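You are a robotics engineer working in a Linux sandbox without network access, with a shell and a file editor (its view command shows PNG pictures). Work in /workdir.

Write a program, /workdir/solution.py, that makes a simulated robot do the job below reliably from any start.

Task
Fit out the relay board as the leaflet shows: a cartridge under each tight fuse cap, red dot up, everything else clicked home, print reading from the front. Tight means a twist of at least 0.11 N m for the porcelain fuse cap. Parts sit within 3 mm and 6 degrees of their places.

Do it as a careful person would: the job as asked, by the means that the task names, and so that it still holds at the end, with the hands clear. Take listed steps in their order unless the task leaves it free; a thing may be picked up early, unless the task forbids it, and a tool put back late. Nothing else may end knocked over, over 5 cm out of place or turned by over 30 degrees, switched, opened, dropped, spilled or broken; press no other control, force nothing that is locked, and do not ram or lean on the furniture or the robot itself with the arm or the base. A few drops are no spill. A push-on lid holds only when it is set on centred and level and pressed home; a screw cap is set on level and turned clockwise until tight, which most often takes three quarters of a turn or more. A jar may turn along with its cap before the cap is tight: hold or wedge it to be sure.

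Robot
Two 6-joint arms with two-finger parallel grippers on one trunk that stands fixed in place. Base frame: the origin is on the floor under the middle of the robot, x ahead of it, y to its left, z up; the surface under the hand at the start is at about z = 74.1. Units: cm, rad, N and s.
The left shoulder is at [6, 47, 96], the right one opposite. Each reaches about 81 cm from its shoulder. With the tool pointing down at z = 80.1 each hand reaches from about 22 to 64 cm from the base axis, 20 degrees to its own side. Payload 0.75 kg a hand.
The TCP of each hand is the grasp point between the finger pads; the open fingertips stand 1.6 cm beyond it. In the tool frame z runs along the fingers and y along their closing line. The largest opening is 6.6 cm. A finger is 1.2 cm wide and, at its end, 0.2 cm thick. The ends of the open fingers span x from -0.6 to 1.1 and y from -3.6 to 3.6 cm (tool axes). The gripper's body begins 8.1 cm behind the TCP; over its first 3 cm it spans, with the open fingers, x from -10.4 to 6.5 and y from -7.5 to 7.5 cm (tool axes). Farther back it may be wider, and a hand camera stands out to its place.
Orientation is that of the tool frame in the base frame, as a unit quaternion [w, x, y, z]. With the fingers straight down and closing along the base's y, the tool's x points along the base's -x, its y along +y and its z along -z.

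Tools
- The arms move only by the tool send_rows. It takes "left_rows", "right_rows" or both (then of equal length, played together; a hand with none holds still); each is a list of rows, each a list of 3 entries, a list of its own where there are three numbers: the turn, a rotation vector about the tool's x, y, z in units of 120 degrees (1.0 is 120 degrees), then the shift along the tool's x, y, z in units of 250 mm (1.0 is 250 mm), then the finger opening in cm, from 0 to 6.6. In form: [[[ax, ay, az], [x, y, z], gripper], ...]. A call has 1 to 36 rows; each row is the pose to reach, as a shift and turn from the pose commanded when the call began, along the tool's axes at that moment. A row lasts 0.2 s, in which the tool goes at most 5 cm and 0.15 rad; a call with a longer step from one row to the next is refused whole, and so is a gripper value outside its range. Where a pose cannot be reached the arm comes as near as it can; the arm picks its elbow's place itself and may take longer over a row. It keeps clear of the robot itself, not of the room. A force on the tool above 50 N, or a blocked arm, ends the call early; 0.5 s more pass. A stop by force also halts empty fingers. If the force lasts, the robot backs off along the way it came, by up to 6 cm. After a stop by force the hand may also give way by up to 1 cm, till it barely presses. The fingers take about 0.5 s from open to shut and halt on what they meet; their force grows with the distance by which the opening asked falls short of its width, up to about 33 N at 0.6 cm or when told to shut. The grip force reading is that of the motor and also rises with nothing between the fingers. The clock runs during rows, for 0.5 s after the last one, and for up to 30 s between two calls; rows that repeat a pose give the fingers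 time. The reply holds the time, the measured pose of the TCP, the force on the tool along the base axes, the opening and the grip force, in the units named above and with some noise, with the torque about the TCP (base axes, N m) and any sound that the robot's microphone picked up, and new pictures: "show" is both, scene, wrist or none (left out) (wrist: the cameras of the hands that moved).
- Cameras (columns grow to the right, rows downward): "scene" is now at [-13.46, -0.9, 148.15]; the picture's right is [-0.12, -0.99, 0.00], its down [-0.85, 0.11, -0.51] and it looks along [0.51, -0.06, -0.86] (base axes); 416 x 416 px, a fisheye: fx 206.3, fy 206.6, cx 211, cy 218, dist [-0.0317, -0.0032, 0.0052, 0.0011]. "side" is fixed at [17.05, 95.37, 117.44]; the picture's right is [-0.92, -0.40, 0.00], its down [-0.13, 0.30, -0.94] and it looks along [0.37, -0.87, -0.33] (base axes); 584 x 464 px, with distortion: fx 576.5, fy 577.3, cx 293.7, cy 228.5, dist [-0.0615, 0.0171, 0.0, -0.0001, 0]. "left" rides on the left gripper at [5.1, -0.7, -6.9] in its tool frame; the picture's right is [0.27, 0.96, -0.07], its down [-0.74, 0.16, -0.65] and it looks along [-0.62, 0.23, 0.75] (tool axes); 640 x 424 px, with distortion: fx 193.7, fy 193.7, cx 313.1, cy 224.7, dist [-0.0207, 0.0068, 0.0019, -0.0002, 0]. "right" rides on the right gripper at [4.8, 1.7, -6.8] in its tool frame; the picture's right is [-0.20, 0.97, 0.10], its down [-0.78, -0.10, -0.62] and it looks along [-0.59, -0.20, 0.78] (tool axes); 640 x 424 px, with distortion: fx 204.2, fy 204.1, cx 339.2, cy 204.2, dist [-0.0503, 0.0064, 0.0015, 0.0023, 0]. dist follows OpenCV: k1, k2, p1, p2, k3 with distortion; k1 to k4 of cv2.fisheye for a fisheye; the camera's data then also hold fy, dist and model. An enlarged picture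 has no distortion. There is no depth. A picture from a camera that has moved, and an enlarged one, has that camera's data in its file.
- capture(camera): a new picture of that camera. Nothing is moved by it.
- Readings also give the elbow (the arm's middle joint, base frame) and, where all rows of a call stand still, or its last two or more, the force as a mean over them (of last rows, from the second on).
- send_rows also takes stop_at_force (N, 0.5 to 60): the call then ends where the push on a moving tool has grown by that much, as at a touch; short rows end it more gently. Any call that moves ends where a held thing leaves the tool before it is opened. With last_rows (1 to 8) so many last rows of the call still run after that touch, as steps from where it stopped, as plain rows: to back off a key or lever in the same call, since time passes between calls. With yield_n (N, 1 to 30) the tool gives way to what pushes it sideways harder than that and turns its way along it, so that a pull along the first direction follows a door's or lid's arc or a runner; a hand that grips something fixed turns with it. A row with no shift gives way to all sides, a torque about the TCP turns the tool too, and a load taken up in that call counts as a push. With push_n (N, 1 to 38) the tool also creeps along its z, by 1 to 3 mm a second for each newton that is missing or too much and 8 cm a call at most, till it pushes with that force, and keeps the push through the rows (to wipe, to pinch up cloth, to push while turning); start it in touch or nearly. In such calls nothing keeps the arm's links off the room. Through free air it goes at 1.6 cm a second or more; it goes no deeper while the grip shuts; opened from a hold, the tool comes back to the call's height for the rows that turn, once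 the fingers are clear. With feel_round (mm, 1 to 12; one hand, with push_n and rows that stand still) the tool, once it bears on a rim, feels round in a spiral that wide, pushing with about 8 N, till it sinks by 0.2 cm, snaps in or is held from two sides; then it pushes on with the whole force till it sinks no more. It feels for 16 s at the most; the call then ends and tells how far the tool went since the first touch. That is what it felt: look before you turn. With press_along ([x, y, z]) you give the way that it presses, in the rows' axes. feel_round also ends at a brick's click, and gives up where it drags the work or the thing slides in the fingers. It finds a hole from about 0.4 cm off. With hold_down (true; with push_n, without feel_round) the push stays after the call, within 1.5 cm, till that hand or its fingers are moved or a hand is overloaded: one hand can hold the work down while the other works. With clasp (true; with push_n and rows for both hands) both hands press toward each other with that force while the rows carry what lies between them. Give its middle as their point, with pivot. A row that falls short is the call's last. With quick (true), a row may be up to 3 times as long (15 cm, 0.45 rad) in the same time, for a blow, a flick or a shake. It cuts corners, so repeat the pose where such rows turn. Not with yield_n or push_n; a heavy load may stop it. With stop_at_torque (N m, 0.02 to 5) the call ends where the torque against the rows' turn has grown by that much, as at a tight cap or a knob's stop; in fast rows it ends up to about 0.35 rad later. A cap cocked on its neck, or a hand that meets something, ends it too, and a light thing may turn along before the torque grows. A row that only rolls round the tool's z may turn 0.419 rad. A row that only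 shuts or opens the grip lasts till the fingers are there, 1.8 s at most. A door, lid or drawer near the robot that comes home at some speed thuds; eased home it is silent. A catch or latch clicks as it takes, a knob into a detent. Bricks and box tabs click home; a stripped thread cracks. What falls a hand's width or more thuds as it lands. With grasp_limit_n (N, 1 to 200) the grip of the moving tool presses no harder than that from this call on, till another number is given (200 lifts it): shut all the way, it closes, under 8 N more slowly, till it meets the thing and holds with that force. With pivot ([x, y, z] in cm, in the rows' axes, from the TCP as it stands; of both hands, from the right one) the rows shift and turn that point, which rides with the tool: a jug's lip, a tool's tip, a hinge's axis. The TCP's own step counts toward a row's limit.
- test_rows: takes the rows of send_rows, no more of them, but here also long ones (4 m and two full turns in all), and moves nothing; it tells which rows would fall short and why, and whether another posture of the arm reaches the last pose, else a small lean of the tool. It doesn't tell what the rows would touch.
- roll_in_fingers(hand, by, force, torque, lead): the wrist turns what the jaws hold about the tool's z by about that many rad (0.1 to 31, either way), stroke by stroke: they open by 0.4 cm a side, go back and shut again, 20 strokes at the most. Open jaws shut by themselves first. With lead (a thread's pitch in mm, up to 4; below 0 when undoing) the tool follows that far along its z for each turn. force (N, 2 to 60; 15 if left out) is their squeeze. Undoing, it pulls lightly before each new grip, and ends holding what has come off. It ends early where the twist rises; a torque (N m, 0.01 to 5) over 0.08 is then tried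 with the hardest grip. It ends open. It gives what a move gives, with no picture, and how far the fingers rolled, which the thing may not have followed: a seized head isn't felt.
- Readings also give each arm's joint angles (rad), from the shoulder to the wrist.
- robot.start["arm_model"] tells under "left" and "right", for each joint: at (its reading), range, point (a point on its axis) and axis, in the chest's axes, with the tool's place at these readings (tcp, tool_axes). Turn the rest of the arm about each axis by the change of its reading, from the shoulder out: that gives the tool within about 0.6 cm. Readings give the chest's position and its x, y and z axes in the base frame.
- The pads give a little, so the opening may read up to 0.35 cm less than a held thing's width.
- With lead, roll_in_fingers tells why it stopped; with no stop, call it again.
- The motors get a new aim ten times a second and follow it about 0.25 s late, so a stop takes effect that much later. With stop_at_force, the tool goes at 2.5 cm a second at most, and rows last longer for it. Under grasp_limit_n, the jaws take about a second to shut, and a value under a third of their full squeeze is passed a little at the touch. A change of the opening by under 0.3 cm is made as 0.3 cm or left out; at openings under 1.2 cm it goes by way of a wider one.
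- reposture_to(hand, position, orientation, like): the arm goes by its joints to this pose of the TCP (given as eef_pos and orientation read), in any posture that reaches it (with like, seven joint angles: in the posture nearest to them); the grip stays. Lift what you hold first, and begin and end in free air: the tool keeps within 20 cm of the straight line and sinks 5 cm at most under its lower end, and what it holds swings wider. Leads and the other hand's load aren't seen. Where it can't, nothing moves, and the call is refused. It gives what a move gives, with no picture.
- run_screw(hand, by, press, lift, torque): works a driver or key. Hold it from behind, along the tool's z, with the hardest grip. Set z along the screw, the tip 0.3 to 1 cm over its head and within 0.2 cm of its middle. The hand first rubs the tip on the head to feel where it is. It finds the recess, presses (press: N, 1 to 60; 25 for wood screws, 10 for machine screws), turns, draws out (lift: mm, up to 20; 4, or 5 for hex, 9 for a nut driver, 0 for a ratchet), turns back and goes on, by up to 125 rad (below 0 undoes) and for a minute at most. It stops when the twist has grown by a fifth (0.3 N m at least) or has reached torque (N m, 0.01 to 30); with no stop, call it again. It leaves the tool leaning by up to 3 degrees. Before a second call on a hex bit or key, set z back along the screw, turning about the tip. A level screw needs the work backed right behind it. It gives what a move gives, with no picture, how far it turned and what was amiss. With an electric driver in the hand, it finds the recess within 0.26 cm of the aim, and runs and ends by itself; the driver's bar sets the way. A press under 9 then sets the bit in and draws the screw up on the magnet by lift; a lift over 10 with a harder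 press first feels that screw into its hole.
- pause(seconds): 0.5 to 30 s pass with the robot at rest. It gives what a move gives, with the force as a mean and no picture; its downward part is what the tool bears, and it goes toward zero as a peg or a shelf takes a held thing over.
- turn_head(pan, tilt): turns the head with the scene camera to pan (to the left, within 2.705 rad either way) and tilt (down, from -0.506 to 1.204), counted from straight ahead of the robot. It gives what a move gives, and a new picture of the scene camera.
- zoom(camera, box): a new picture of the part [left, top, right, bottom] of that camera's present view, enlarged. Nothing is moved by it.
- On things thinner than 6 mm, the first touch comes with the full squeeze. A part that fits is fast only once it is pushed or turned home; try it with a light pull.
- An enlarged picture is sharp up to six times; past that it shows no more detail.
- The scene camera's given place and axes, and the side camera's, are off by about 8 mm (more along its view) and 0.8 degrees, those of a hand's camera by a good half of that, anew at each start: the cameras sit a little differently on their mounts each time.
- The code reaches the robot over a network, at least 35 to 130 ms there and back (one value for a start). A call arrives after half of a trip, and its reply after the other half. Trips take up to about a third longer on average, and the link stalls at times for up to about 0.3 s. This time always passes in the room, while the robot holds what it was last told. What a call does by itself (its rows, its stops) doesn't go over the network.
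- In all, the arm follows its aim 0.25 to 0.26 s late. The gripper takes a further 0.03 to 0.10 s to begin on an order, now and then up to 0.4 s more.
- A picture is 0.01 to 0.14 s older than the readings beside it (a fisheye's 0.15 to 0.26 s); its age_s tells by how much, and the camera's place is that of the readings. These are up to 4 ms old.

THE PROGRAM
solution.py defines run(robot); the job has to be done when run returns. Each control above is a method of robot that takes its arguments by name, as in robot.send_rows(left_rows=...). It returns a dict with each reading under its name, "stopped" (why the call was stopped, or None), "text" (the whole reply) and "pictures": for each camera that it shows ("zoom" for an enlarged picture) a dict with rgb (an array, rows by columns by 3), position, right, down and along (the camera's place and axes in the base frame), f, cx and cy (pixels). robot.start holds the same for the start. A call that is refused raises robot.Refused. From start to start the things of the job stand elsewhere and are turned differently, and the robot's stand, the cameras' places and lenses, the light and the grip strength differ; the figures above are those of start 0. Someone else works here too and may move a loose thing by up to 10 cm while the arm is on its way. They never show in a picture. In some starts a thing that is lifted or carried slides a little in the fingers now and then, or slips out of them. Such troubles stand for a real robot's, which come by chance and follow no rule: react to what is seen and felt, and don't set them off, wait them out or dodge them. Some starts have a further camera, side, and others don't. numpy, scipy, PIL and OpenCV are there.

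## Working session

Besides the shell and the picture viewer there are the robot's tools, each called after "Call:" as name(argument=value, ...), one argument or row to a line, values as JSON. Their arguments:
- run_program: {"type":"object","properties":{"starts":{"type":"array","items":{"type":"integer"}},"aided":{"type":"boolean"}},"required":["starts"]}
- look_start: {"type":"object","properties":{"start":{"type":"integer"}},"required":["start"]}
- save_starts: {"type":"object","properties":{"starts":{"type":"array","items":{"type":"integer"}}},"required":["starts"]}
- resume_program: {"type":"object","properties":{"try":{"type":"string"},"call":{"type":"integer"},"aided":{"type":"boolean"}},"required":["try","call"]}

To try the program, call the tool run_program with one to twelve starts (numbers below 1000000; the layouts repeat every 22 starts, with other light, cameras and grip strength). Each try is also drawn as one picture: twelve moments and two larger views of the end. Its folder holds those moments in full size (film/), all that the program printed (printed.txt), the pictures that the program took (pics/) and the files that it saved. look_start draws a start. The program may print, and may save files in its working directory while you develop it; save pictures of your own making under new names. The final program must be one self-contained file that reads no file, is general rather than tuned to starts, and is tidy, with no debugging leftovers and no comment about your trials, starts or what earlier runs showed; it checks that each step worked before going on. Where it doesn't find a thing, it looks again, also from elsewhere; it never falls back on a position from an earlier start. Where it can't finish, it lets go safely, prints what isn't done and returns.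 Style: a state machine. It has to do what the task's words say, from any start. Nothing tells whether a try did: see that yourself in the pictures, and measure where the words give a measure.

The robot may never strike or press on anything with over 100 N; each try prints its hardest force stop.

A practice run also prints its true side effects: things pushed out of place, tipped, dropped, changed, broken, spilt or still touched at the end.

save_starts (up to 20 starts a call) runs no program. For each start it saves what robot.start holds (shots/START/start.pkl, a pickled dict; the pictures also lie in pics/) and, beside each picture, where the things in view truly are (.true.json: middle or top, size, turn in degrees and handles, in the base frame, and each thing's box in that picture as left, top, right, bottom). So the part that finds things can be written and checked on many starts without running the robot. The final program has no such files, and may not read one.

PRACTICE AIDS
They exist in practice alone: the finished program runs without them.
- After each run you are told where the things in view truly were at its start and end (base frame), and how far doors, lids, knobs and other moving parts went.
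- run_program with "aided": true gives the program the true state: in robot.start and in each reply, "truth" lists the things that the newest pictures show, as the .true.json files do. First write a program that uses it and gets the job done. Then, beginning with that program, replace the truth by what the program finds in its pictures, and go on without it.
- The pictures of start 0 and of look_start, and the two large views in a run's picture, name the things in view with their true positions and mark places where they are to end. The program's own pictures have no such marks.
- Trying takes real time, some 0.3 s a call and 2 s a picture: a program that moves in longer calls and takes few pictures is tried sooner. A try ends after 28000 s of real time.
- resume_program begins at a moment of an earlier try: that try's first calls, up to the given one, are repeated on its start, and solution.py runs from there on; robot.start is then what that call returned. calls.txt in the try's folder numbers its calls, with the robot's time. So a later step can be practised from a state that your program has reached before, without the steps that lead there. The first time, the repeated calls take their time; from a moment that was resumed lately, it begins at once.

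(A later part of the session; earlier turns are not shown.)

```bash
cd /workdir && cat src/f*
```

```text
# --------------------------------------------------------------------------- the bench

@dataclasses.dataclass
class Hold:
    """A place for the pads on a part: their bearing in degrees, their distance, how far off its middle and how high."""
    yaw: float
    width: float
    along: float
    height: float
    cost: float = 0.0


@dataclasses.dataclass(eq=False)
class Kind:
    """A kind of part. Heights are those of its foot over the board's plate."""
    name: str
    make: object
    seats: list
    entry: float  # where it meets its socket
    home: float  # where it ends
    stiff: float  # how much of the way to there takes force, at the most
    holds: list
    sides: int = 1  # in how many turns about its axis it is the same
    fastening: str = "click"
    shape: Shape = None

    @property
    def is_slender(self):
        return self.shape.radius > 6

    @property
    def is_round(self):
        return self.sides > 4

    def spins(self):
        return [turn(z=2 * np.pi * i / self.sides) for i in range(self.sides)]

    def yaws(self, place, step):
        """The turns about the vertical that make a difference to a part in this pose."""
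        return np.arange(0, 360 / (self.sides if abs(place[2, 2]) > 0.99 else 1), step) * DEG

    def attitudes(self):
        """Turns about its middle that leave none of its possible ones more than a few degrees off."""
        ups = unit(lattice((-1, -1, -1), (1, 1, 1), 0.6))
        if self.is_round:
            ups = ups[(ups[:, 1] == 0) & (ups[:, 0] >= 0)]
        elif self.is_slender:
            ups = unit(ups[(ups[:, 1] >= 0) & (np.abs(ups[:, 0]) < 0.71)] * (0.5, 1, 1))
        tips = [turn(y=-np.arccos(z)) @ turn(z=-np.arctan2(y, x)) @ pose(-self.shape.middle) for x, y, z in ups]
        return [turn(z=yaw) @ tip for tip in tips for yaw in self.yaws(tip, 9 if self.is_slender else 22.5)]

    def rests(self):
        """How it can rest on the table: upright, on a side, on its top."""
        tips = [turn(y=np.pi / 2), turn(y=-np.pi / 2), turn(x=np.pi / 2), turn(x=-np.pi / 2)]
        tips = tips[:1] if self.is_round else tips[3:] if self.is_slender else tips
        tips = [tip @ pose(-self.shape.middle) for tip in (*tips, turn(x=np.pi))]
        return [np.eye(4)] + [shift(z=-apply(tip, self.shape.points)[:, 2].min()) @ tip for tip in tips]


def by_faces(width, depth, *heights, along=(0,), cost=0):
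    """Holds on opposite faces of a box, the best first."""
    return [Hold(yaw, depth if yaw % 180 == 0 else width, offset, height, cost + 0.4 * rank)
            for rank, (offset, height) in enumerate(itertools.product(along, heights)) for yaw in (0, 90, 180, 270)]


def by_corners(width, depth, height):
    """Holds on opposite upright edges of a box, for a seat that no hand reaches squarely."""
    skew = np.arctan2(depth, width) / DEG
    return [Hold(yaw + side * skew, np.hypot(width, depth), 0, height, 1.0) for yaw in (90, 270) for side in (-1, 1)]


def kit():
    """The kinds of parts in the leaflet's order."""
    relay_holds, cover_holds = by_faces(2.09, 2.69, 3.1), by_faces(14.2, 3.09, 1.25, along=(0, -1.5, 1.5))[::4]
    return [
        Kind("fuse cartridge", cartridge_shape, FUSE_SEATS[::-1], 1.9, 0.8, 1.3, [Hold(0, 2.1, 0, 4.2)], 24, "friction"),
        Kind("fuse cap", cap_shape, FUSE_SEATS[::-1], 5.8, 2.3, THREAD_LENGTH, [Hold(0, 3.36, 0, 2.9)], 24, "thread"),
        Kind("contact block", contact_block_shape, [CONTACTOR_SEAT], 6.9, 6.2, 0.4,
             by_faces(4.37, 4.5, 1.6, 2.3, 3.0) + by_corners(4.38, 1.93, 3.55)),
        Kind("timer", timer_shape, TIMER_SEATS, 2.1, 1.0, 0.65,
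             by_faces(3.96, 4.96, 4.9, 4.0) + by_faces(3.96, 4.96, 5.1, along=(-1.3,), cost=3.2)),
        Kind("blue relay", lambda: relay_shape(BLUE), RELAY_SEATS[::3], 1.9, 1.0, 0.6, relay_holds),
        Kind("orange relay", lambda: relay_shape(ORANGE), RELAY_SEATS[1:3], 1.9, 1.0, 0.6, relay_holds),
        Kind("duct cover", cover_shape, COVER_SEATS, 3.4, 1.95, 0.22, cover_holds, 2),
        Kind("green terminal block", lambda: terminal_shape(4, GREEN), TERMINAL_SEATS[:1], 1.4, 0.4, 0.6,
             by_faces(4.04, 1.78, 2.3)),
        Kind("orange terminal block", lambda: terminal_shape(3, ORANGE), TERMINAL_SEATS[1:], 1.4, 0.4, 0.6,
             by_faces(3.04, 1.78, 2.3)),
    ]


@dataclasses.dataclass(eq=False)
class Part:
    kind: Kind
    place: np.ndarray
    seat: tuple = None
    examinations: int = 0  # how often it was found here in views from several sides

    @property
    def thing(self):
        return self.kind.shape, self.place

    @property
    def middle(self):
        return apply(self.place, self.kind.shape.middle)

    @property
    def has_fallen(self):
        return lean_of(self.place) > 25 * DEG

    def is_near(self, place):
        change = to_vector(inv(self.place) @ place)
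        return norm(change[:3]) < 0.8 and norm(change[3:]) < 7 * DEG


# Scores of a match, which go up to 2.
FEEBLE, LIKELY, CERTAIN, CLEAR = 0.8, 1.0, 1.22, 1.3
SEARCH_RADIUS = 3.3
CELLS, CELL_RADIUS = list(itertools.product(range(27, 80, 14), range(-33, 55, 14))), 10


def recognise(view, kind, place, reach, others):
    """Looks for a part near a pose, at any turn about the vertical: the score and pose of the best match."""
    shape = kind.shape
    density = min(view.focal / norm((place - view.camera)[:3, 3]), 45 / shape.radius)
    yaws = kind.yaws(place, 7.5 if kind.is_slender else 15)

    def match(guess, reaches):
        near = view.towards(apply(guess, shape.middle), density, shape.radius + 1.5)
        doubt = spread((0.5, 0.5, 0.01), (0.1, 0.1, 10 if len(yaws) > 1 else 0.1), shape.level(guess))
        fit, share = fit_edges([near], shape, guess, guess, doubt, others, reaches)
        return share + locate(view, shape, fit, 0.3, [0], others, density)[0][0], fit

    sectors = np.array_split(yaws - yaws[len(yaws) // 2], 4 if yaws[-1] > np.pi else 1)
    matches = [match(locate(view, shape, place, reach, sector, others, 0.6 * density)[0][1], (4, 2)) for sector in sectors]
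    return max(match(place, (8, 4, 2)), *matches, key=first)


def identify(views, kind, points, others, table):
    """Looks for a part in any attitude, with its middle near one of some points, in views from several sides."""
    def weighed(score, place):
        return score + 0.25 * min(solids.clearance(apply(place, core), 0.0) + 0.1, 0), place

    def leads(matches, count):
        places = []
        for _, place in sorted(matches, key=first, reverse=True):
            if len(places) < count and all(norm((place - other) / (0.7, 0.7, 0.7, shape.radius / 2)) > 1 for other in places):
                places.append(place)
        return places

    shape, middle, solids = kind.shape, np.mean(points, 0), Obstacles(others, table)
    grid = middle + np.mgrid[-9:9:0.3, -9:9:0.3, -6:6:0.3].reshape(3, -1).T
    points = grid[(norm(grid[:, None] - points, axis=2).min(1) < SEARCH_RADIUS) & (grid[:, 2] > table)]
    core, radius = shape.hull(0.7), norm(points - middle, axis=1).max() + shape.radius + 0.5
    nears = [close_up(view, middle, 18 / shape.radius ** 0.8, radius, others) for view in views]
    nears, matches = [(near, hidden, near.pixels(points[None])) for near, hidden in nears], []
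    for attitude in kind.attitudes():
        scores = sum(sample(likeness_map(near, shape, pose(middle) @ attitude, hidden, ()), pixels)[0]
                     for near, hidden, pixels in nears) / len(nears)
        matches.append(weighed(2 * scores.max(), pose(points[scores.argmax()]) @ attitude))
    matches = [weighed(*confirm(views, shape, place, others)) for place in leads(matches, 40)]
    steps = [pose(shape.middle, 0.25 * axis) @ pose(-shape.middle) for axis in (np.zeros(3), *np.eye(3), *-np.eye(3))]
    steps += [shift(along) for along in np.arange(-3, 3.1, 0.75) if kind.is_slender]
    matches += [weighed(*confirm(views, shape, place @ step, others)) for place in leads(matches, 3) for step in steps]
    return max(matches, key=first)


def confirm(views, shape, guess, others, freedom=1.0):
    """Fits a shape to views from any sides: its mean score in them, and its pose."""
    middle, axes = apply(guess, shape.middle), shape.level(guess)
    densities = [min(view.focal / norm(middle - view.camera[:3, 3]), 45 / shape.radius) for view in views]
    nears = [view.towards(middle, density, shape.radius + 1.5) for view, density in zip(views, densities)]
    place, _ = fit_edges(nears, shape, guess, guess, spread(0.5 * freedom, 12 * freedom ** 2, axes), others, (8, 5, 3))
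    scores = [fit_edges([near], shape, place, place, spread(0.1, 1, axes), others, (3,))[1]
              + locate(view, shape, place, 0.3, [0], others, density)[0][0] for view, near, density in zip(views, nears, densities)]
    return (np.mean(scores) + np.median(scores)) / 2, place


def redness(view, place, shape):
    """How red the middle of a part's top is."""
    red, green, _ = np.log(sample(view.rgb, view.pixels(apply(place, disc(0.2, shape.high[2])))[None])[0].T + 12)
    return (red - green).max()


def covered(view, things):
    """The pixels on and closely around some things."""
    return cv2.dilate((Drawing(view, things).owner >= 0).view(np.uint8), np.ones((5, 5))) > 0


class Obstacles:
    """The table, some things' blocks, and the poses of the tool at which something has gone wrong."""

    def __init__(self, things, table, mishaps=()):
        solids = np.concatenate([shape.solids for shape, _ in things])
        places = np.array([place @ pose(solid[:3]) for shape, place in things for solid in shape.solids])
        self.table, self.axes, self.middles = table, places[:, :3, :3], places[:, None, :3, 3]
        self.halves, self.radii, self.mishaps = solids[:, None, 3:6], solids[:, None, 6], mishaps

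    def distances(self, points, which=np.s_[:]):
        gaps = np.abs((points - self.middles[which]) @ self.axes[which]) - self.halves[which]
        x, y = gaps[..., 0] + self.radii[which], gaps[..., 1] + self.radii[which]
        return outside(outside(x, y) - self.radii[which], gaps[..., 2])

    def clearance(self, points, enough=3.0):
        """The least distance from any of the points to anything, up to `enough`."""
        middle = points.mean(0, keepdims=True)
        near = self.distances(middle)[:, 0] < norm(points - middle, axis=1).max() + enough
        return min(self.distances(points, near).min(initial=enough), points[:, 2].min() - self.table)


def outside(a, b):
    """The distance to a corner's region, from the distances to its two sides; below 0 inside it."""
    return np.where((a > 0) & (b > 0), np.sqrt(a * a + b * b), np.maximum(a, b))


class Bench:
    """What is known of the board and the parts."""

    def __init__(self):
        self.kinds, self.parts, self.board_sightings, self.finger_sightings = kit(), [], [], []
        self.board = pose((51, 5, 75.3), (0, 0, -np.pi / 2))
        self.tiles = self.map = self.bare_map = None  # the scene camera's pictures: the last, joined, and without parts
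        self.clutter, self.mishaps, self.lost_at = [], [], {}
        self.resize(1.0)

    def resize(self, scale):
        self.scale, self.board_shape = scale, board_shape().finish(scale)
        for kind in self.kinds:
            kind.shape = kind.make().finish(scale)

    @property
    def table(self):
        return self.board[2, 3] - PLATE_HEIGHT * self.scale

    def on_board(self, seat, height):
        return self.board @ shift(*np.r_[seat, height] * self.scale)

    def off_board(self, point):
        """How far a point lies outside the board's plate."""
        return (np.abs(apply(inv(self.board), point))[..., :2] - np.multiply(PLATE_SIZE, self.scale / 2)).max(-1)

    def things(self, without=None):
        return [part.thing for part in self.parts if part is not without]

    def scene(self, without=None):
        return [(self.board_shape, self.board), *self.things(without)]

    def find_board(self, view):
        """Searches a wide picture of the bench for the board; says whether it is there."""
        outward = self.board[:3, 3] - view.camera[:3, 3]
        matches = [locate(view, self.board_shape, shift(*outward * farther) @ self.board, 18,
                          np.arange(-16, 17, 4) * DEG, density=2)[0] for farther in (-0.06, 0, 0.06)]
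        guess, doubt = max(matches, key=first)[1], spread(4, (1, 1, 5))
        place = match_patches(view, self.board_shape, guess, guess, doubt, (), 14, 12)
        place, share = fit_edges([view], self.board_shape, place, guess, doubt, reaches=(4, 2))
        if share < 0.4:
            return False
        outward = place[:3, 3] - view.camera[:3, 3]
        nearer = (self.board[2, 3] - view.camera[2, 3]) / outward[2]
        self.board = pose(view.camera[:3, 3] + nearer * outward, (0, 0, yaw_of(place)))
        self.resize(self.scale * nearer)
        return True

    def sight_fingers(self, arm):
        """Measures where a hand camera really sits, by the fingers that it shows."""
        view, (shape, tool) = arm.look(arm.tool[:3, 3], 5), arm.fingers()
        doubt = spread((0.4, 0.4, 0.7), 0.3, arm.eye)
        place, share = max((fit_edges([view], shape, shift(*view.camera[:3, 2] * farther) @ tool, tool, doubt,
                                      reaches=(30, 20, 10, 4)) for farther in (-1, 0, 1)), key=second)
        if share > 0.35:
            self.finger_sightings.append((arm, apply(inv(tool @ arm.eye) @ place, PAD)))
            arm.eye = shift(*(PAD - apply(inv(tool) @ place, PAD))) @ arm.eye
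        return share > 0.35

    def sight_board(self, arm):
        """Measures the board with a hand camera, and with it the errors of that arm."""
        view, shape, place, others = arm.look(), self.board_shape, self.board, [arm.fingers()]
        doubt = spread(1.5, 4, inv(place) @ view.camera)
        for half, reach in ((14, 20), (10, 6)):
            place = match_patches(view.reduced(2), shape, place, self.board, doubt, others, half, reach)
        place, share = fit_edges([view], shape, place, self.board, doubt, others, (6, 3))
        if share > 0.45:
            seen = inv(arm.tool @ arm.eye) @ place
            seen[:3, 3] /= self.scale
            self.board_sightings.append((arm, arm.joints, seen))
            self.calibrate()
        return share > 0.45

    def calibrate(self):
        """Fits the board's pose and size, and each arm's joint offsets, camera mount and lean, to all sightings."""
        arms = list(dict.fromkeys(arm for arm, _, _ in self.board_sightings))
        usual = np.r_[np.array([0.4, 0.4, 0.4, 3, 3, 3]) * DEG, 0.35, 0.35, 0.6, np.full(5, 0.4 * DEG)]
        former = np.r_[self.board[:3, 3], yaw_of(self.board), self.scale]

        def softened(miss):
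            return miss / (1 + miss @ miss / 12) ** 0.25

        def misfit(values):
            self.board = pose(values[:3], (0, 0, values[3]))
            misses = [(values[:5] - former) / (2, 2, 0.7, 2 * DEG, 0.03)]
            for arm, errors in zip(arms, values[5:].reshape(len(arms), -1)):
                arm.offsets, arm.eye = errors[:6], arm.told_eye @ from_vector(errors[6:12])
                arm.lean = pose(arm.shoulder, (*errors[12:], 0)) @ pose(-arm.shoulder)
                misses.append(errors / usual)
            for arm, joints, seen in self.board_sightings:
                expected = inv(arm.forward(joints) @ arm.eye) @ self.board
                expected[:3, 3] /= values[4]
                misses.append(softened(to_vector(seen @ inv(expected)) / np.repeat([0.04, 0.12 * DEG], 3)))
            misses += [softened((apply(arm.eye, seen) - PAD) / 0.03) for arm, seen in self.finger_sightings]
            return np.concatenate(misses)

        start = [np.r_[arm.offsets, to_vector(inv(arm.told_eye) @ arm.eye), to_vector(arm.lean)[3:5]] for arm in arms]
        values = least_squares(misfit, np.concatenate([former, *start]), x_scale="jac", max_nfev=12).x
        misfit(values)
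        self.resize(values[4])

    def find_parts(self, views, kind, spots, leads, others):
        """Searches the cells around some poses for parts of one kind, following so many leads: the matches, the best first."""
        def is_new(place):
            return all(norm((place - other)[:3, 3]) > 2.5 or norm((place - other)[2]) > 0.5 for other in places)

        shape, matches, places = kind.shape, [], []
        step, density = (12, 2.5) if kind.is_slender else (20, 4.5)
        for spot in spots:
            view = best_view(views, spot[:3, 3])
            if view.inside(view.pixels(spot[:3, 3]), -60):
                matches += locate(view, shape, spot, CELL_RADIUS, kind.yaws(spot, step), others, density, 2 + leads // 5)
        for _, place in sorted(matches, key=first, reverse=True):
            if len(places) < leads and is_new(place) and self.has_room(kind, place):
                places.append(place)
        return sorted((recognise(best_view(views, place[:3, 3]), kind, place, 0.6 * shape.radius, others)
                       for place in places), key=first, reverse=True)

    def has_room(self, kind, place):
        return Obstacles(self.scene(), self.table).clearance(apply(place, kind.shape.hull(0.7))) > -0.2 and all(
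            norm(apply(place, kind.shape.middle) - part.middle) > 1.5 for part in self.parts)

    def forget(self, part):
        self.lost_at[part.kind] = part.middle
        self.parts.remove(part)

    def take_stock(self, views):
        """Forgets the parts that are no longer at their place on the mat, and finds those that stand on it."""
        self.tiles = views
        for part in [part for part in self.parts if self.off_board(part.middle) > 0 and not part.examinations]:
            score, place = recognise(best_view(views, part.middle), part.kind, part.place, 1.5, self.scene(part))
            if score < CERTAIN - 0.14 * part.is_near(place):
                self.forget(part)
            elif not part.is_near(place):
                part.place = place
        spots = [shift(x, y, self.table) for x, y in CELLS if self.off_board((x, y, self.table)) > -7]
        for leads, kind in itertools.product((8, 30), self.kinds):
            for score, place in self.find_parts(views, kind, spots, leads, self.things()) if self.missing(kind) else ():
                if score > CERTAIN and self.missing(kind) and self.has_room(kind, place):
                    self.parts.append(Part(kind, place))
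        self.map = view = from_above(views, self.table)
        if not self.bare_map:
            bare = cv2.inpaint(view.rgb.astype(np.uint8), covered(view, self.things()).view(np.uint8), 3, cv2.INPAINT_TELEA)
            self.bare_map = View(bare, view.focal, view.centre, view.camera)
        self.map_clutter()

    def changes(self):
        """Where the bench looks otherwise than it should: for each patch, the points at which a part may lie."""
        change = np.log(self.map.rgb + 12) - np.log(self.bare_map.rgb + 12)
        change -= np.median(change, (0, 1))
        differs = (norm(np.diff(change), axis=2) > 0.22) | (np.abs(change.mean(2)) > 0.35)
        differs &= self.map.off_mat() & ~covered(self.map, [TRUNK, *self.things()])
        patches = cv2.dilate(cv2.erode(differs.view(np.uint8), np.ones((3, 3))), np.ones((7, 7)))
        _, _, sizes, middles = cv2.connectedComponentsWithStats(patches)
        for index in 1 + np.argsort(-sizes[1:, cv2.CC_STAT_AREA])[:5]:
            points = [self.map.onto(middles[index], (0, 0, self.table + height)) for height in (1.5, 3.3, 5.1, 6.9)]
            yield [point for point in points if point is points[0] or self.off_board(point) < 2]

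    def open_seats(self, kind):
        return [seat for seat in kind.seats if not any(part.kind is kind and part.seat == seat for part in self.parts)]

    def missing(self, kind):
        return len(kind.seats) - sum(part.kind is kind for part in self.parts)

    def map_clutter(self):
        """Puts blocks where anything else stands on the mat. What reaches far back is a leaflet, which leans."""
        view, loose = self.map, [part.thing for part in self.parts if not part.seat]
        known = covered(view, [TRUNK, (self.board_shape, self.board), *loose])
        foreign = (view.off_mat() & self.bare_map.off_mat() & ~known).astype(np.float32)
        foreign = cv2.morphologyEx(foreign, cv2.MORPH_OPEN, cv2.getStructuringElement(cv2.MORPH_ELLIPSE, (11, 11)))
        x, y, z = view.camera[:3, 3]
        distances, self.clutter = np.arange(36, 120, 0.25), []
        for bearing in np.arange(-50, 54, 1.4) * DEG:
            ray = pose((x, y, self.table), (0, 0, bearing))
            taken = sample(foreign, view.pixels(apply(ray, np.outer(distances, (1, 0, 0))))[None])[0] > 0.5
            for near, far in distances[np.diff(np.r_[False, taken[:-1], False])].reshape(-1, 2):
                if far - near > 7 and apply(ray, (near, 0, 0))[0] > self.board[0, 3] + 12:
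                    self.clutter.append((block(4, 2, 30), ray @ shift(near) @ turn(y=20 * DEG) @ shift(2)))
                elif far - near > 2.2:
                    depth, height = 0.6 * (far - near), min(0.6 * (z - self.table) * (1 - near / far), 6)
                    self.clutter.append((block(depth, 1.6, height), ray @ shift(near + depth / 2)))

    def obstacles(self, without=None):
        return Obstacles([TRUNK, *self.clutter, *self.scene(without)], self.table, self.mishaps)

    def anchor(self, views):
        """Corrects the given pose of pictures from one viewpoint by where they show the board."""
        central = best_view(views, self.board[:3, 3])
        doubt = spread(1.5, 1.2, inv(self.board) @ central.camera)
        place = match_patches(central.reduced(2), self.board_shape, self.board, self.board, doubt, self.things(), 14, 24)
        place = match_patches(central, self.board_shape, place, self.board, doubt, self.things(), 14, 8)
        place, _ = fit_edges(views, self.board_shape, place, self.board, doubt, self.things(), (4, 2))
        for view in views:
            view.camera = self.board @ inv(place) @ view.camera
```

```bash
cd /workdir && cat src/e* && cat tmp/p1.py && cat dev/dbg.py dev/drop.py
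```

```text
# --------------------------------------------------------------------------- an arm

SHOULDER = np.array([6.0, 47.0, 96.0])
UPPER_ARM, UPPER_ARM_BEND, FOREARM, HAND = 30.585, 0.1959, 30.0, 19.97
STRETCH = 59.9
JOINT_AXES = (2, 1, 1, 2, 1, 2)
LINKS = [shift(), shift(UPPER_ARM * np.sin(UPPER_ARM_BEND), 0, UPPER_ARM * np.cos(UPPER_ARM_BEND)),
         shift(), shift(z=FOREARM), shift(), shift(z=HAND)]
JOINT_RANGE = np.array([[-1.7, -1.3, 0.2, -2.1, 0.12, -2.9], [1.7, 1.218, 2.9, 2.1, 2.1, 2.9]])
STIFFNESS = np.array([270.0, 270.0, 200.0, 110.0, 130.0, 20.0])  # N m a radian
# Friction leaves each joint this far from its aim, after it has turned up (first row) or down its scale.
PLAY = np.array([[-0.2, 0.05, -0.25, -0.2, -0.25, -0.3], [0.2, 1.15, 1.15, 0.2, 0.4, 0.3]]) * DEG
PLAY_WITH_REACH = np.outer([0.3, 1.2], [0, 1, 0, 0, 0, 0]) * DEG
OPEN = 6.6


class Setback(Exception):
    """A step did not work."""


def between(start, goal, share):
    """The pose part of the way from one pose to another."""
    return start @ from_vector(share * to_vector(inv(start) @ goal))


def rows_between(start, goal):
    """How many rows of the longest kind the way between two poses takes."""
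    step = to_vector(inv(start) @ goal)
    return max(norm(step[:3]) / 4.5, norm(step[3:]) / 0.135)


def zoom_box(picture, middle, half_height):
    """A box of the picture's own proportions, moved to lie inside it."""
    size = np.array(np.shape(picture["rgb"])[1::-1])
    half = size * np.clip(half_height / size[1], 1 / 12, 0.499)
    middle = np.clip(middle, half, size - half)
    return np.r_[middle - half, middle + half].tolist()


class Arm:
    """One arm. Its `joints` are the motors' readings; `offsets`, `lean` and `eye` turn them into true poses."""

    def __init__(self, robot, name):
        self.robot, self.name, self.side = robot, name, 1 if name == "left" else -1
        self.shoulder = SHOULDER * [1, self.side, 1]
        self.lens = robot.start["pictures"][name]
        self.offsets, self.lean, self.trim = np.zeros(6), np.eye(4), np.zeros((2, 6))
        self.opening, self.sounds, self.mat_colour = OPEN, "", MAT
        self.read(robot.start)
        self.eye = self.told_eye = inv(self.tool) @ camera_pose(self.lens)
        self.lose_aim()

    def chain(self, angles):
        """The tool's pose at these angles, and a point on each joint's axis and its direction."""
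        place, points, axes = pose(self.shoulder), [], []
        for angle, axis, link in zip(angles, JOINT_AXES, LINKS):
            points.append(place[:3, 3])
            axes.append(place[:3, axis])
            place = place @ pose(turn=np.eye(3)[axis] * angle) @ link
        return place, np.array(points), np.array(axes)

    def forward(self, joints):
        return self.lean @ self.chain(joints + self.offsets)[0]

    def wrist(self, tool):
        """Where the wrist is, from the shoulder."""
        return apply(inv(self.lean) @ tool, (0, 0, -HAND)) - self.shoulder

    def backward(self, tool):
        """The joints for a pose of the tool, or None if it is out of reach."""
        x, y, z = self.wrist(tool)
        distance = norm((x, y, z))
        if not 15 < distance < STRETCH:
            return None
        bend = np.arccos((distance ** 2 - UPPER_ARM ** 2 - FOREARM ** 2) / (2 * UPPER_ARM * FOREARM))
        upper = np.arctan2(np.hypot(x, y), z) - np.arctan2(FOREARM * np.sin(bend), UPPER_ARM + FOREARM * np.cos(bend))
        wrist = turn(y=-upper - bend) @ turn(z=-np.arctan2(y, x)) @ inv(self.lean) @ tool
        joints = np.array([np.arctan2(y, x), upper - UPPER_ARM_BEND, bend + UPPER_ARM_BEND,
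                           np.arctan2(wrist[1, 2], wrist[0, 2]), lean_of(wrist),
                           np.arctan2(wrist[2, 1], -wrist[2, 0])]) - self.offsets
        return joints if ((joints > JOINT_RANGE[0]) & (joints < JOINT_RANGE[1])).all() else None

    def within_reach(self, tool, spare=0.02):
        """The pose, drawn towards the shoulder as far as the arm needs."""
        wrist = self.wrist(tool)
        return shift(*unit(wrist) * min(STRETCH - spare - norm(wrist), 0)) @ tool

    def jacobian(self, point):
        _, points, axes = self.chain(self.joints + self.offsets)
        return np.c_[np.cross(axes, point - points), axes].T

    def play(self, joints):
        return PLAY + PLAY_WITH_REACH * np.sin(joints[1] + UPPER_ARM_BEND) + self.trim

    @property
    def tool(self):
        return self.forward(self.joints)

    def read(self, reply):
        self.angles = list(reply[self.name + "_joint angles"])
        self.joints = np.delete(self.angles, 2) * np.where(np.equal(JOINT_AXES, 2), -self.side, 1)
        rounding = reply[self.name + "_eef_pos"] - self.chain(self.joints)[0][:3, 3]
        self.joints += np.linalg.pinv(self.jacobian(self.tool[:3, 3])[:3], 0.2) @ rounding
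        self.width = reply[self.name + "_grip_width"]
        self.force = np.array(reply.get(self.name + "_mean force", reply[self.name + "_wrist_force"]))
        self.torque = np.array(reply[self.name + "_torque"])

    def lose_aim(self):
        self.aim, self.aim_known = self.joints.copy(), False

    def find_aim(self):
        """Rows count from the commanded pose, which only this move in free air makes known."""
        aim = self.joints - self.play(self.joints).mean(0)
        place = self.chain(aim)[0]
        x, y, z, w = Rotation.from_matrix(place[:3, :3]).as_quat().tolist()
        self.read(self.robot.reposture_to(hand=self.name, position=place[:3, 3].tolist(), orientation=[w, x, y, z],
                                          like=self.angles))
        self.aim, self.aim_known = aim, True

    def send(self, aims, **options):
        """Commands these aims of the joints, one after the other."""
        steps = [self.aim]
        for aim in aims:
            count = int(rows_between(self.chain(steps[-1])[0], self.chain(aim)[0])) + 1
            steps += list(np.linspace(steps[-1], aim, count + 1)[1:])
        for batch in np.array_split(steps[1:], (len(steps) + 34) // 36):
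            start = inv(self.chain(self.aim)[0])
            moves = [to_vector(start @ self.chain(aim)[0]) for aim in batch]
            rows = [[(move[3:] / (120 * DEG)).tolist(), (move[:3] / 25).tolist(), self.opening] for move in moves]
            reply = self.robot.send_rows(**{self.name + "_rows": rows}, **options)
            self.read(reply)
            self.sounds += reply["text"]
            if reply["stopped"] or "out of reach" in reply["text"] and (batch != self.aim).any():
                self.lose_aim()
                raise Setback(reply["stopped"] or "the arm fell short")
            self.aim = batch[-1]

    def follow(self, path, speed=0.7, free=True):
        """Takes the joints along a path, aiming past it by their play; in free air that play is learnt."""
        path = np.array([self.joints, *path])
        tools = [self.forward(joints) for joints in path]
        marks = np.cumsum([0] + [rows_between(*pair) + 1e-6 for pair in zip(tools, tools[1:])])
        left = np.cumsum(np.minimum(0.04 * 2.0 ** np.minimum(np.arange(int(marks[-1] / speed) + 6), 6), speed))
        stations = marks[-1] - np.r_[left[left < marks[-1]][::-1], 0]
        points = np.stack([np.interp(stations, marks, column) for column in path.T], 1)
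        aims, reached = [self.aim], self.joints
        for joints in points:
            rising, falling = joints > reached + 0.03 * DEG, joints < reached - 0.03 * DEG
            up, down = joints - self.play(joints)
            aims.append(np.where(rising, up, np.where(falling, down, aims[-1])))
            reached = np.where(rising | falling, joints, reached)
        self.send(aims[1:])
        if free:
            pulled = np.abs(aims[-1] - [up, down]) < 0.04 * DEG
            lesson = np.clip(0.15 * (self.joints - reached), -0.05 * DEG, 0.05 * DEG)
            self.trim = np.clip(self.trim + pulled * lesson, -0.5 * DEG, 0.5 * DEG)

    def reach(self, tool):
        joints = self.backward(self.within_reach(tool))
        if joints is None:
            raise Setback("a pose is out of reach")
        return joints

    def line(self, start, goal):
        """Joints along the straight way between two poses."""
        shares = np.linspace(0, 1, int(3 * rows_between(start, goal)) + 2)[1:]
        return [self.reach(between(start, goal, share)) for share in shares]

    def move(self, goal, speed=0.3, free=True):
        self.follow(self.line(self.tool, goal), speed, free)

    def error(self, goal, tip):
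        """The shift of a point of the tool, and the turn, that are still missing."""
        tool = self.tool
        return np.r_[apply(goal, tip) - apply(tool, tip), to_vector(goal @ inv(tool))[3:]]

    def nudge(self, step):
        """A step of all joints. Where one is stuck, repeating the step draws on it harder, within bounds."""
        up, down = self.joints + step - self.play(self.joints)
        aim = np.clip(self.aim + step / 2, down - 0.7 * DEG, up + 0.7 * DEG)
        self.send([np.select([step > 0.05 * DEG, step < -0.05 * DEG], [np.maximum(aim, up), np.minimum(aim, down)], aim)])

    def settle(self, goal, tip, sideways=0.05, upwards=0.35, tries=20):
        """Works off what is left of the way. Shoulder and elbow stick and slip, so small steps go to the wrist."""
        weights = 1 / np.r_[0.03, 0.03, 0.5, np.full(3, DEG)]
        ease = np.array([0.05, 0, 0, 1, 1, 1]) * DEG
        for leeway in np.maximum(np.linspace(-1, 2.5, tries), 1):
            error = self.error(goal, tip)
            if norm(error[:3]) > 0.8:
                self.move(goal)
            elif max(norm(error[:2]) / 0.5, abs(error[2]) / upwards, norm(error[3:]) / (1.6 * DEG)) > leeway:
                self.nudge(self.reach(goal) - self.joints)
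            elif norm(error[:2]) > sideways * leeway:
                slopes = self.jacobian(apply(goal, tip)) * weights[:, None] * ease
                step = ease * np.linalg.solve(slopes.T @ slopes + np.eye(6), slopes.T @ (error * weights))
                up, down = self.joints + step - self.play(self.joints)
                self.send([np.clip(self.aim + 0.6 * step, down - 0.7 * DEG, up + 0.7 * DEG)])
            else:
                return
        self.lose_aim()
        raise Setback("the hand does not get to its place")

    @property
    def has_snapped(self):
        return self.sounds.rfind("snap") > self.sounds.rfind("pop")

    def grip(self, opening, **options):
        self.opening = float(np.clip(opening, 0, OPEN))
        self.send([self.aim] * 3, **options)

    def push(self, tool, tip, force):
        """Aims past a pose by as much as makes a point of the tool press down with this force, if the shoulder can."""
        levers = self.jacobian(apply(tool, tip))[2] / -100
        joints = self.reach(tool)
        up, down = self.play(joints)
        force = min(force, (JOINT_RANGE[1] - joints + up)[1] * STIFFNESS[1] / levers[1])
        aim = joints + force * levers / STIFFNESS - (up + down + (up - down) * np.tanh(2 * (force + 1) * levers)) / 2
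        self.send([*np.linspace(self.aim, aim, 4 + int(norm(aim - self.aim) / 0.03))[1:], aim, aim])

    def look(self, point=None, radius=None):
        """The hand camera's picture: all of it, or `radius` cm around a point."""
        camera = self.tool @ self.eye
        middle, half = np.array([self.lens["cx"], self.lens["cy"]]), np.inf
        if point is not None:
            x, y, z = apply(inv(camera), point)
            density = self.lens["f"] / max(z, NEAR)
            middle, half = middle + np.array([x, y]) * density, radius * density
        reply = self.robot.zoom(camera=self.name, box=zoom_box(self.lens, middle, half))
        view = View.of(reply["pictures"]["zoom"], self.mat_colour)
        self.mat_colour = view.mat_colour
        view.camera = camera @ inv(self.chain(self.joints)[0] @ self.told_eye) @ view.camera
        return view

    def fingers(self):
        return fingers_shape(self.width), self.tool
import sys;sys.path.insert(0,'dev')
from lib import *
import collections
for a in sys.argv[1:]:
    run,n=a.split(':');S,j=job_at(run,int(n));b=j.bench
    for p in [p for p in b.parts if p.has_fallen]:
        ob=b.obstacles(p);k=p.kind;G=S.side_grasps(k,range(-175,180,10),j.arms,b.scale)+S.end_grasps(k.shape,j.arms);C=collections.Counter();best=[]
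        for g in G:
          for sp in k.spins:
            T=p.place@sp@g.pose;arm=g.arm
            if abs(T[2,1])>.7 or T[2,2]>0: continue
            f=ob.clearance(S.apply(T,S.finger_points(round(g.width+.8,1))),1);bd=ob.clearance(S.apply(T,S.body_points(arm)),1.8);free=S.strain(arm,T,g.width+.8,S.Obstacles([S.TRUNK],0))
            C['reach' if np.isinf(free) else 'fing' if f<.1 else 'body' if bd<.3 else 'ok']+=1
            if np.isfinite(free) and bd>.3: best.append((round(f,2),round(g.width,1),round(T[2,1],2),round(T[2,2],2)))
        m=S.plan_righting(b,j.arms,p);print(a,k.name,dict(C),np.array(sorted(best)[-3:]).tolist(),m and (m.purpose,m.cost))
# ---- dev layer
import pickle,time,re,traceback
np.set_printoptions(precision=2,suppress=True,linewidth=170)
LIMIT=7500;LOG=[];SNAP=[];_t0=time.time()
def log(*a):
    LOG.append(' '.join(('%.2f'%x if isinstance(x,(float,np.floating)) else str(x)) for x in a));open('log.txt','a').write(LOG[-1]+'\n')
def v6(T): return '['+' '.join('%.1f'%x for x in to_vector(T)*np.repeat([10,1/DEG],3))+']'
class Spy:
    def __init__(s,r): s.r=r;s.start=r.start;s.Refused=r.Refused;s.n=0;s.truth=r.start.get('truth');s.clock=0;s.last=None
    def __getattr__(s,k):
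        def f(**kw):
            o=getattr(s.r,k)(**kw);s.n+=1;s.clock=o.get('clock',s.clock);s.last=o
            if o.get('truth'): s.truth=o['truth']
            x=[l for l in o['text'].split('\n') if l.strip() and not re.match(r'(clock|left_|right_|chest|head pan|\w+ joints allow|stops so far)',l)]
            if x and k not in('zoom','turn_head'): log('   #%d %s:'%(s.n,k),' | '.join(x)[:300])
            return o
        return f
def _run(self,state):
    while state:
        m=self.move;log('#%d t%.0f r%.0f %s'%(self.robot.n,self.robot.clock,time.time()-_t0,state.__name__),*((m.part.kind.name,m.purpose,m.grasp.arm.name,'cost',m.cost,'tilt %.0f'%(np.arcsin(-m.grasp.pose[2,0])/DEG),m.part.place[:2,3]) if state.__name__=='inspect' else ()))
        STATES[self.robot.n]=dump(self,state)
        if time.time()-_t0>LIMIT: log('TIME LIMIT');break
        try: state=state()
        except (Setback,self.robot.Refused) as e: log('SETBACK',e);state=self.recover
        except Exception: log(traceback.format_exc());print(LOG[-1]);break
    pickle.dump(SNAP,open('snap.pkl','wb'));pickle.dump(STATES,open('states.pkl','wb'))
Job.run=_run
def pack(v): return (cv2.imencode('.jpg',v.rgb.astype(np.uint8),[1,97])[1],v.focal,v.centre,v.camera)
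def wrapm(cls,name):
    def d(f):
        old=getattr(cls,name)
        def g(self,*a,**k): return f(self,lambda:old(self,*a,**k),*a)
        g.__name__=name;setattr(cls,name,g)
    return d
@wrapm(Arm,'look')
def _(s,go,*a):
    v=go();j=JOB[0];b=j.bench
    SNAP.append(dict(n=s.robot.n,view=pack(v),tool=s.tool,width=s.width,board=b.board,scale=b.scale,hold=j.hold,cur=b.parts.index(j.move.part) if j.move and j.move.part in b.parts else None,parts=[(b.kinds.index(p.kind),p.place,p.seat) for p in b.parts],truth=s.robot.truth));return v
@wrapm(Job,'survey')
def _(s,go):
    r=go();b=s.bench;STATES[-1]=pack(b.bare_map);log(' missing',[(k.name,b.missing(k)) for k in b.kinds if b.missing(k)])
    SNAP.append(dict(n=s.robot.n,tiles=[pack(v) for v in b.tiles],board=b.board,scale=b.scale,parts=[(b.kinds.index(p.kind),p.place,p.seat) for p in b.parts]));return r
@wrapm(Job,'calibrate')
def _(s,go):
    r=go();b=s.bench;log(' board',to_vector(b.board)*[1,1,1,0,0,1/DEG],'%.3f'%b.scale,len(b.board_sightings),len(b.finger_sightings))
    for a in s.arms: log(' ',a.offsets/DEG,v6(inv(a.told_eye)@a.eye),to_vector(a.lean)[3:5]/DEG,[(apply(a.eye,x)-PAD).round(2) for q,x in b.finger_sightings if q is a])
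    return r
@wrapm(Job,'measure_hold')
def _(s,go):
    h=s.hold;r=go();log('  hold',v6(inv(h)@s.hold),*s.fits,'w',s.arm.width,s.move.grasp.width);return r
@wrapm(Job,'measure_board')
def _(s,go):
    r=go();log('  board',v6(inv(s.move.goal)@r@s.move.goal),s.board_share);return r
@wrapm(Job,'bring')
def _(s,go,h):
    go();log('  bring',h,'at',s.height(),s.arm.error(s.tool_for(0),s.hold[:3,3])[:2]*10,'F',s.arm.force)
@wrapm(Arm,'push')
def _(s,go,T,tip,f):
    go();j=JOB[0];log('  push',f,'h',j.height() if j.hold is not None else s.tool[2,3],s.error(T,tip)*np.repeat([10,1/DEG],3),'F',s.force)
@wrapm(Job,'verify')
def _(s,go):
    r=go();log('  VERDICT',s.move.part.kind.name,'ok' if s.move.part.seat else 'BAD',*s.verdict);return r
@wrapm(Job,'screw')
def _(s,go):
    r=go();log('  TWIST',*s.twists);return r
_rec=recognise
def recognise(v,k,P,reach,o):
    r=_rec(v,k,P,reach,o)
    if reach==2: log('  seen',r[0],v6(inv(P)@r[1]),'lean %.0f'%(lean_of(r[1])/DEG))
    return r
_con=confirm
def confirm(v,sh,P,o,f=1.):
    r=_con(v,sh,P,o,f)
    if f<1: log('  seen',r[0],v6(inv(P)@r[1]),'sure, lean %.0f'%(lean_of(r[1])/DEG))
    return r
_id=identify
def identify(V,k,p,*a):
    r=_id(V,k,p,*a);j=JOB[0];b=j.bench;log('  ident',r[0],k.name,np.mean(p,0),apply(r[1],k.shape.middle),'lean %.0f'%(lean_of(r[1])/DEG))
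    SNAP.append(dict(n=j.robot.n,tiles=[pack(v) for v in V],fingers=0,points=p,point=np.mean(p,0),kind=b.kinds.index(k),t=None,found=r,board=b.board,scale=b.scale,parts=[(b.kinds.index(q.kind),q.place,q.seat) for q in b.parts]));return r
_red=redness
def redness(*a):
    r=_red(*a);log('  red',r);return r
JOB=[];STATES={};RESUME=None
def enc(j,x):
    if isinstance(x,Arm): return ('@arm',j.arms.index(x))
    if isinstance(x,Kind): return ('@kind',j.bench.kinds.index(x))
    if isinstance(x,Part) and x in j.bench.parts: return ('@part',j.bench.parts.index(x))
    if dataclasses.is_dataclass(x): return ('@data',type(x).__name__,enc(j,vars(x)))
    if isinstance(x,dict): return type(x)({enc(j,k):enc(j,v) for k,v in x.items()})
    if isinstance(x,(list,tuple,set)): return type(x)(enc(j,v) for v in x)
    return x
def dec(j,x):
    if isinstance(x,tuple) and x and isinstance(x[0],str) and x[0][:1]=='@':
        return globals()[x[1]](**dec(j,x[2])) if x[0]=='@data' else {'@arm':j.arms,'@kind':j.bench.kinds,'@part':j.bench.parts}[x[0]][x[1]]
    if isinstance(x,dict): return type(x)({dec(j,k):dec(j,v) for k,v in x.items()})
    if isinstance(x,(list,tuple,set)): return type(x)(dec(j,v) for v in x)
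    return x
def dump(j,state):
    f=lambda o,skip:enc(j,{k:v for k,v in vars(o).items() if k not in skip.split()})
    return pickle.dumps(dict(state=state.__name__,parts=[f(p,'') for p in j.bench.parts],job=f(j,'robot bench head arms views first_views'),arms=[f(a,'robot lens sounds') for a in j.arms],bench=f(j.bench,'kinds parts board_shape first_map bare_map map clutter tiles'),clutter=[(tuple(s.high-s.low),P) for s,P in j.bench.clutter]))
def restore(j,data,first):
    d=pickle.loads(data);j.bench.parts=[Part(*dec(j,p).values()) for p in d['parts']]
    for o,x in zip([j,j.bench,*j.arms],[d['job'],d['bench'],*d['arms']]): vars(o).update(dec(j,x))
    j.bench.resize(j.bench.scale);j.bench.clutter=[(block(*s),P) for s,P in d.get('clutter',())]
    if first: j.bench.map=j.bench.bare_map=View(cv2.imdecode(first[0],1),*first[1:]);STATES[-1]=first
    return getattr(j,d['state'],j.choose)
def run(robot):
    robot=Spy(robot)
    if RESUME: robot.start=dict(robot.start,pictures={n:robot.capture(camera=n)['pictures'][n] for n in('left','right')})
    j=Job(robot);JOB.append(j);state=j.wake
    if RESUME:
        j.robot.n+=RESUME[0];state=restore(j,*pickle.loads(RESUME[1]));j.head.turn();j.bench.tiles=[j.head.look((x,y,j.bench.table),10) for x in(62,36) for y in(42,24,6,-12,-30)] if state!=j.survey else None
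    j.run(state)
# ---- dev layer: lets parts fall, to practise the recovery
LIMIT=7500;DROP={'rows':0,'done':set(),'rng':None}
_get=Spy.__getattr__
def _ga(s,k):
    f=_get(s,k)
    def g(**kw):
        n,DROP['rows']=DROP['rows'],0;key=[x for x in kw if x.endswith('_rows')][0];rows=kw[key][:n+2]
        for r in rows[-3:]: r[2]=min(JOB[0].arm.width+0.9,6.6)
        o=dict(f(**{key:rows}));o['stopped']='DROPPED at row %d'%n;return o
    return g if k=='send_rows' and DROP['rows'] else f
Spy.__getattr__=_ga
@wrapm(Job,'carry')
def _(s,go):
    DROP['rng']=rng=DROP['rng'] or np.random.default_rng(int(s.bench.board[1,3]*1e4)%9973);k=s.move.part.kind
    if k not in DROP['done']:
        DROP['done'].add(k)
        if rng.random()<(0.35 if 'relay' in k.name or 'terminal' in k.name else 0.7): DROP['rows']=int(rng.integers(4,15))
    return go()
```

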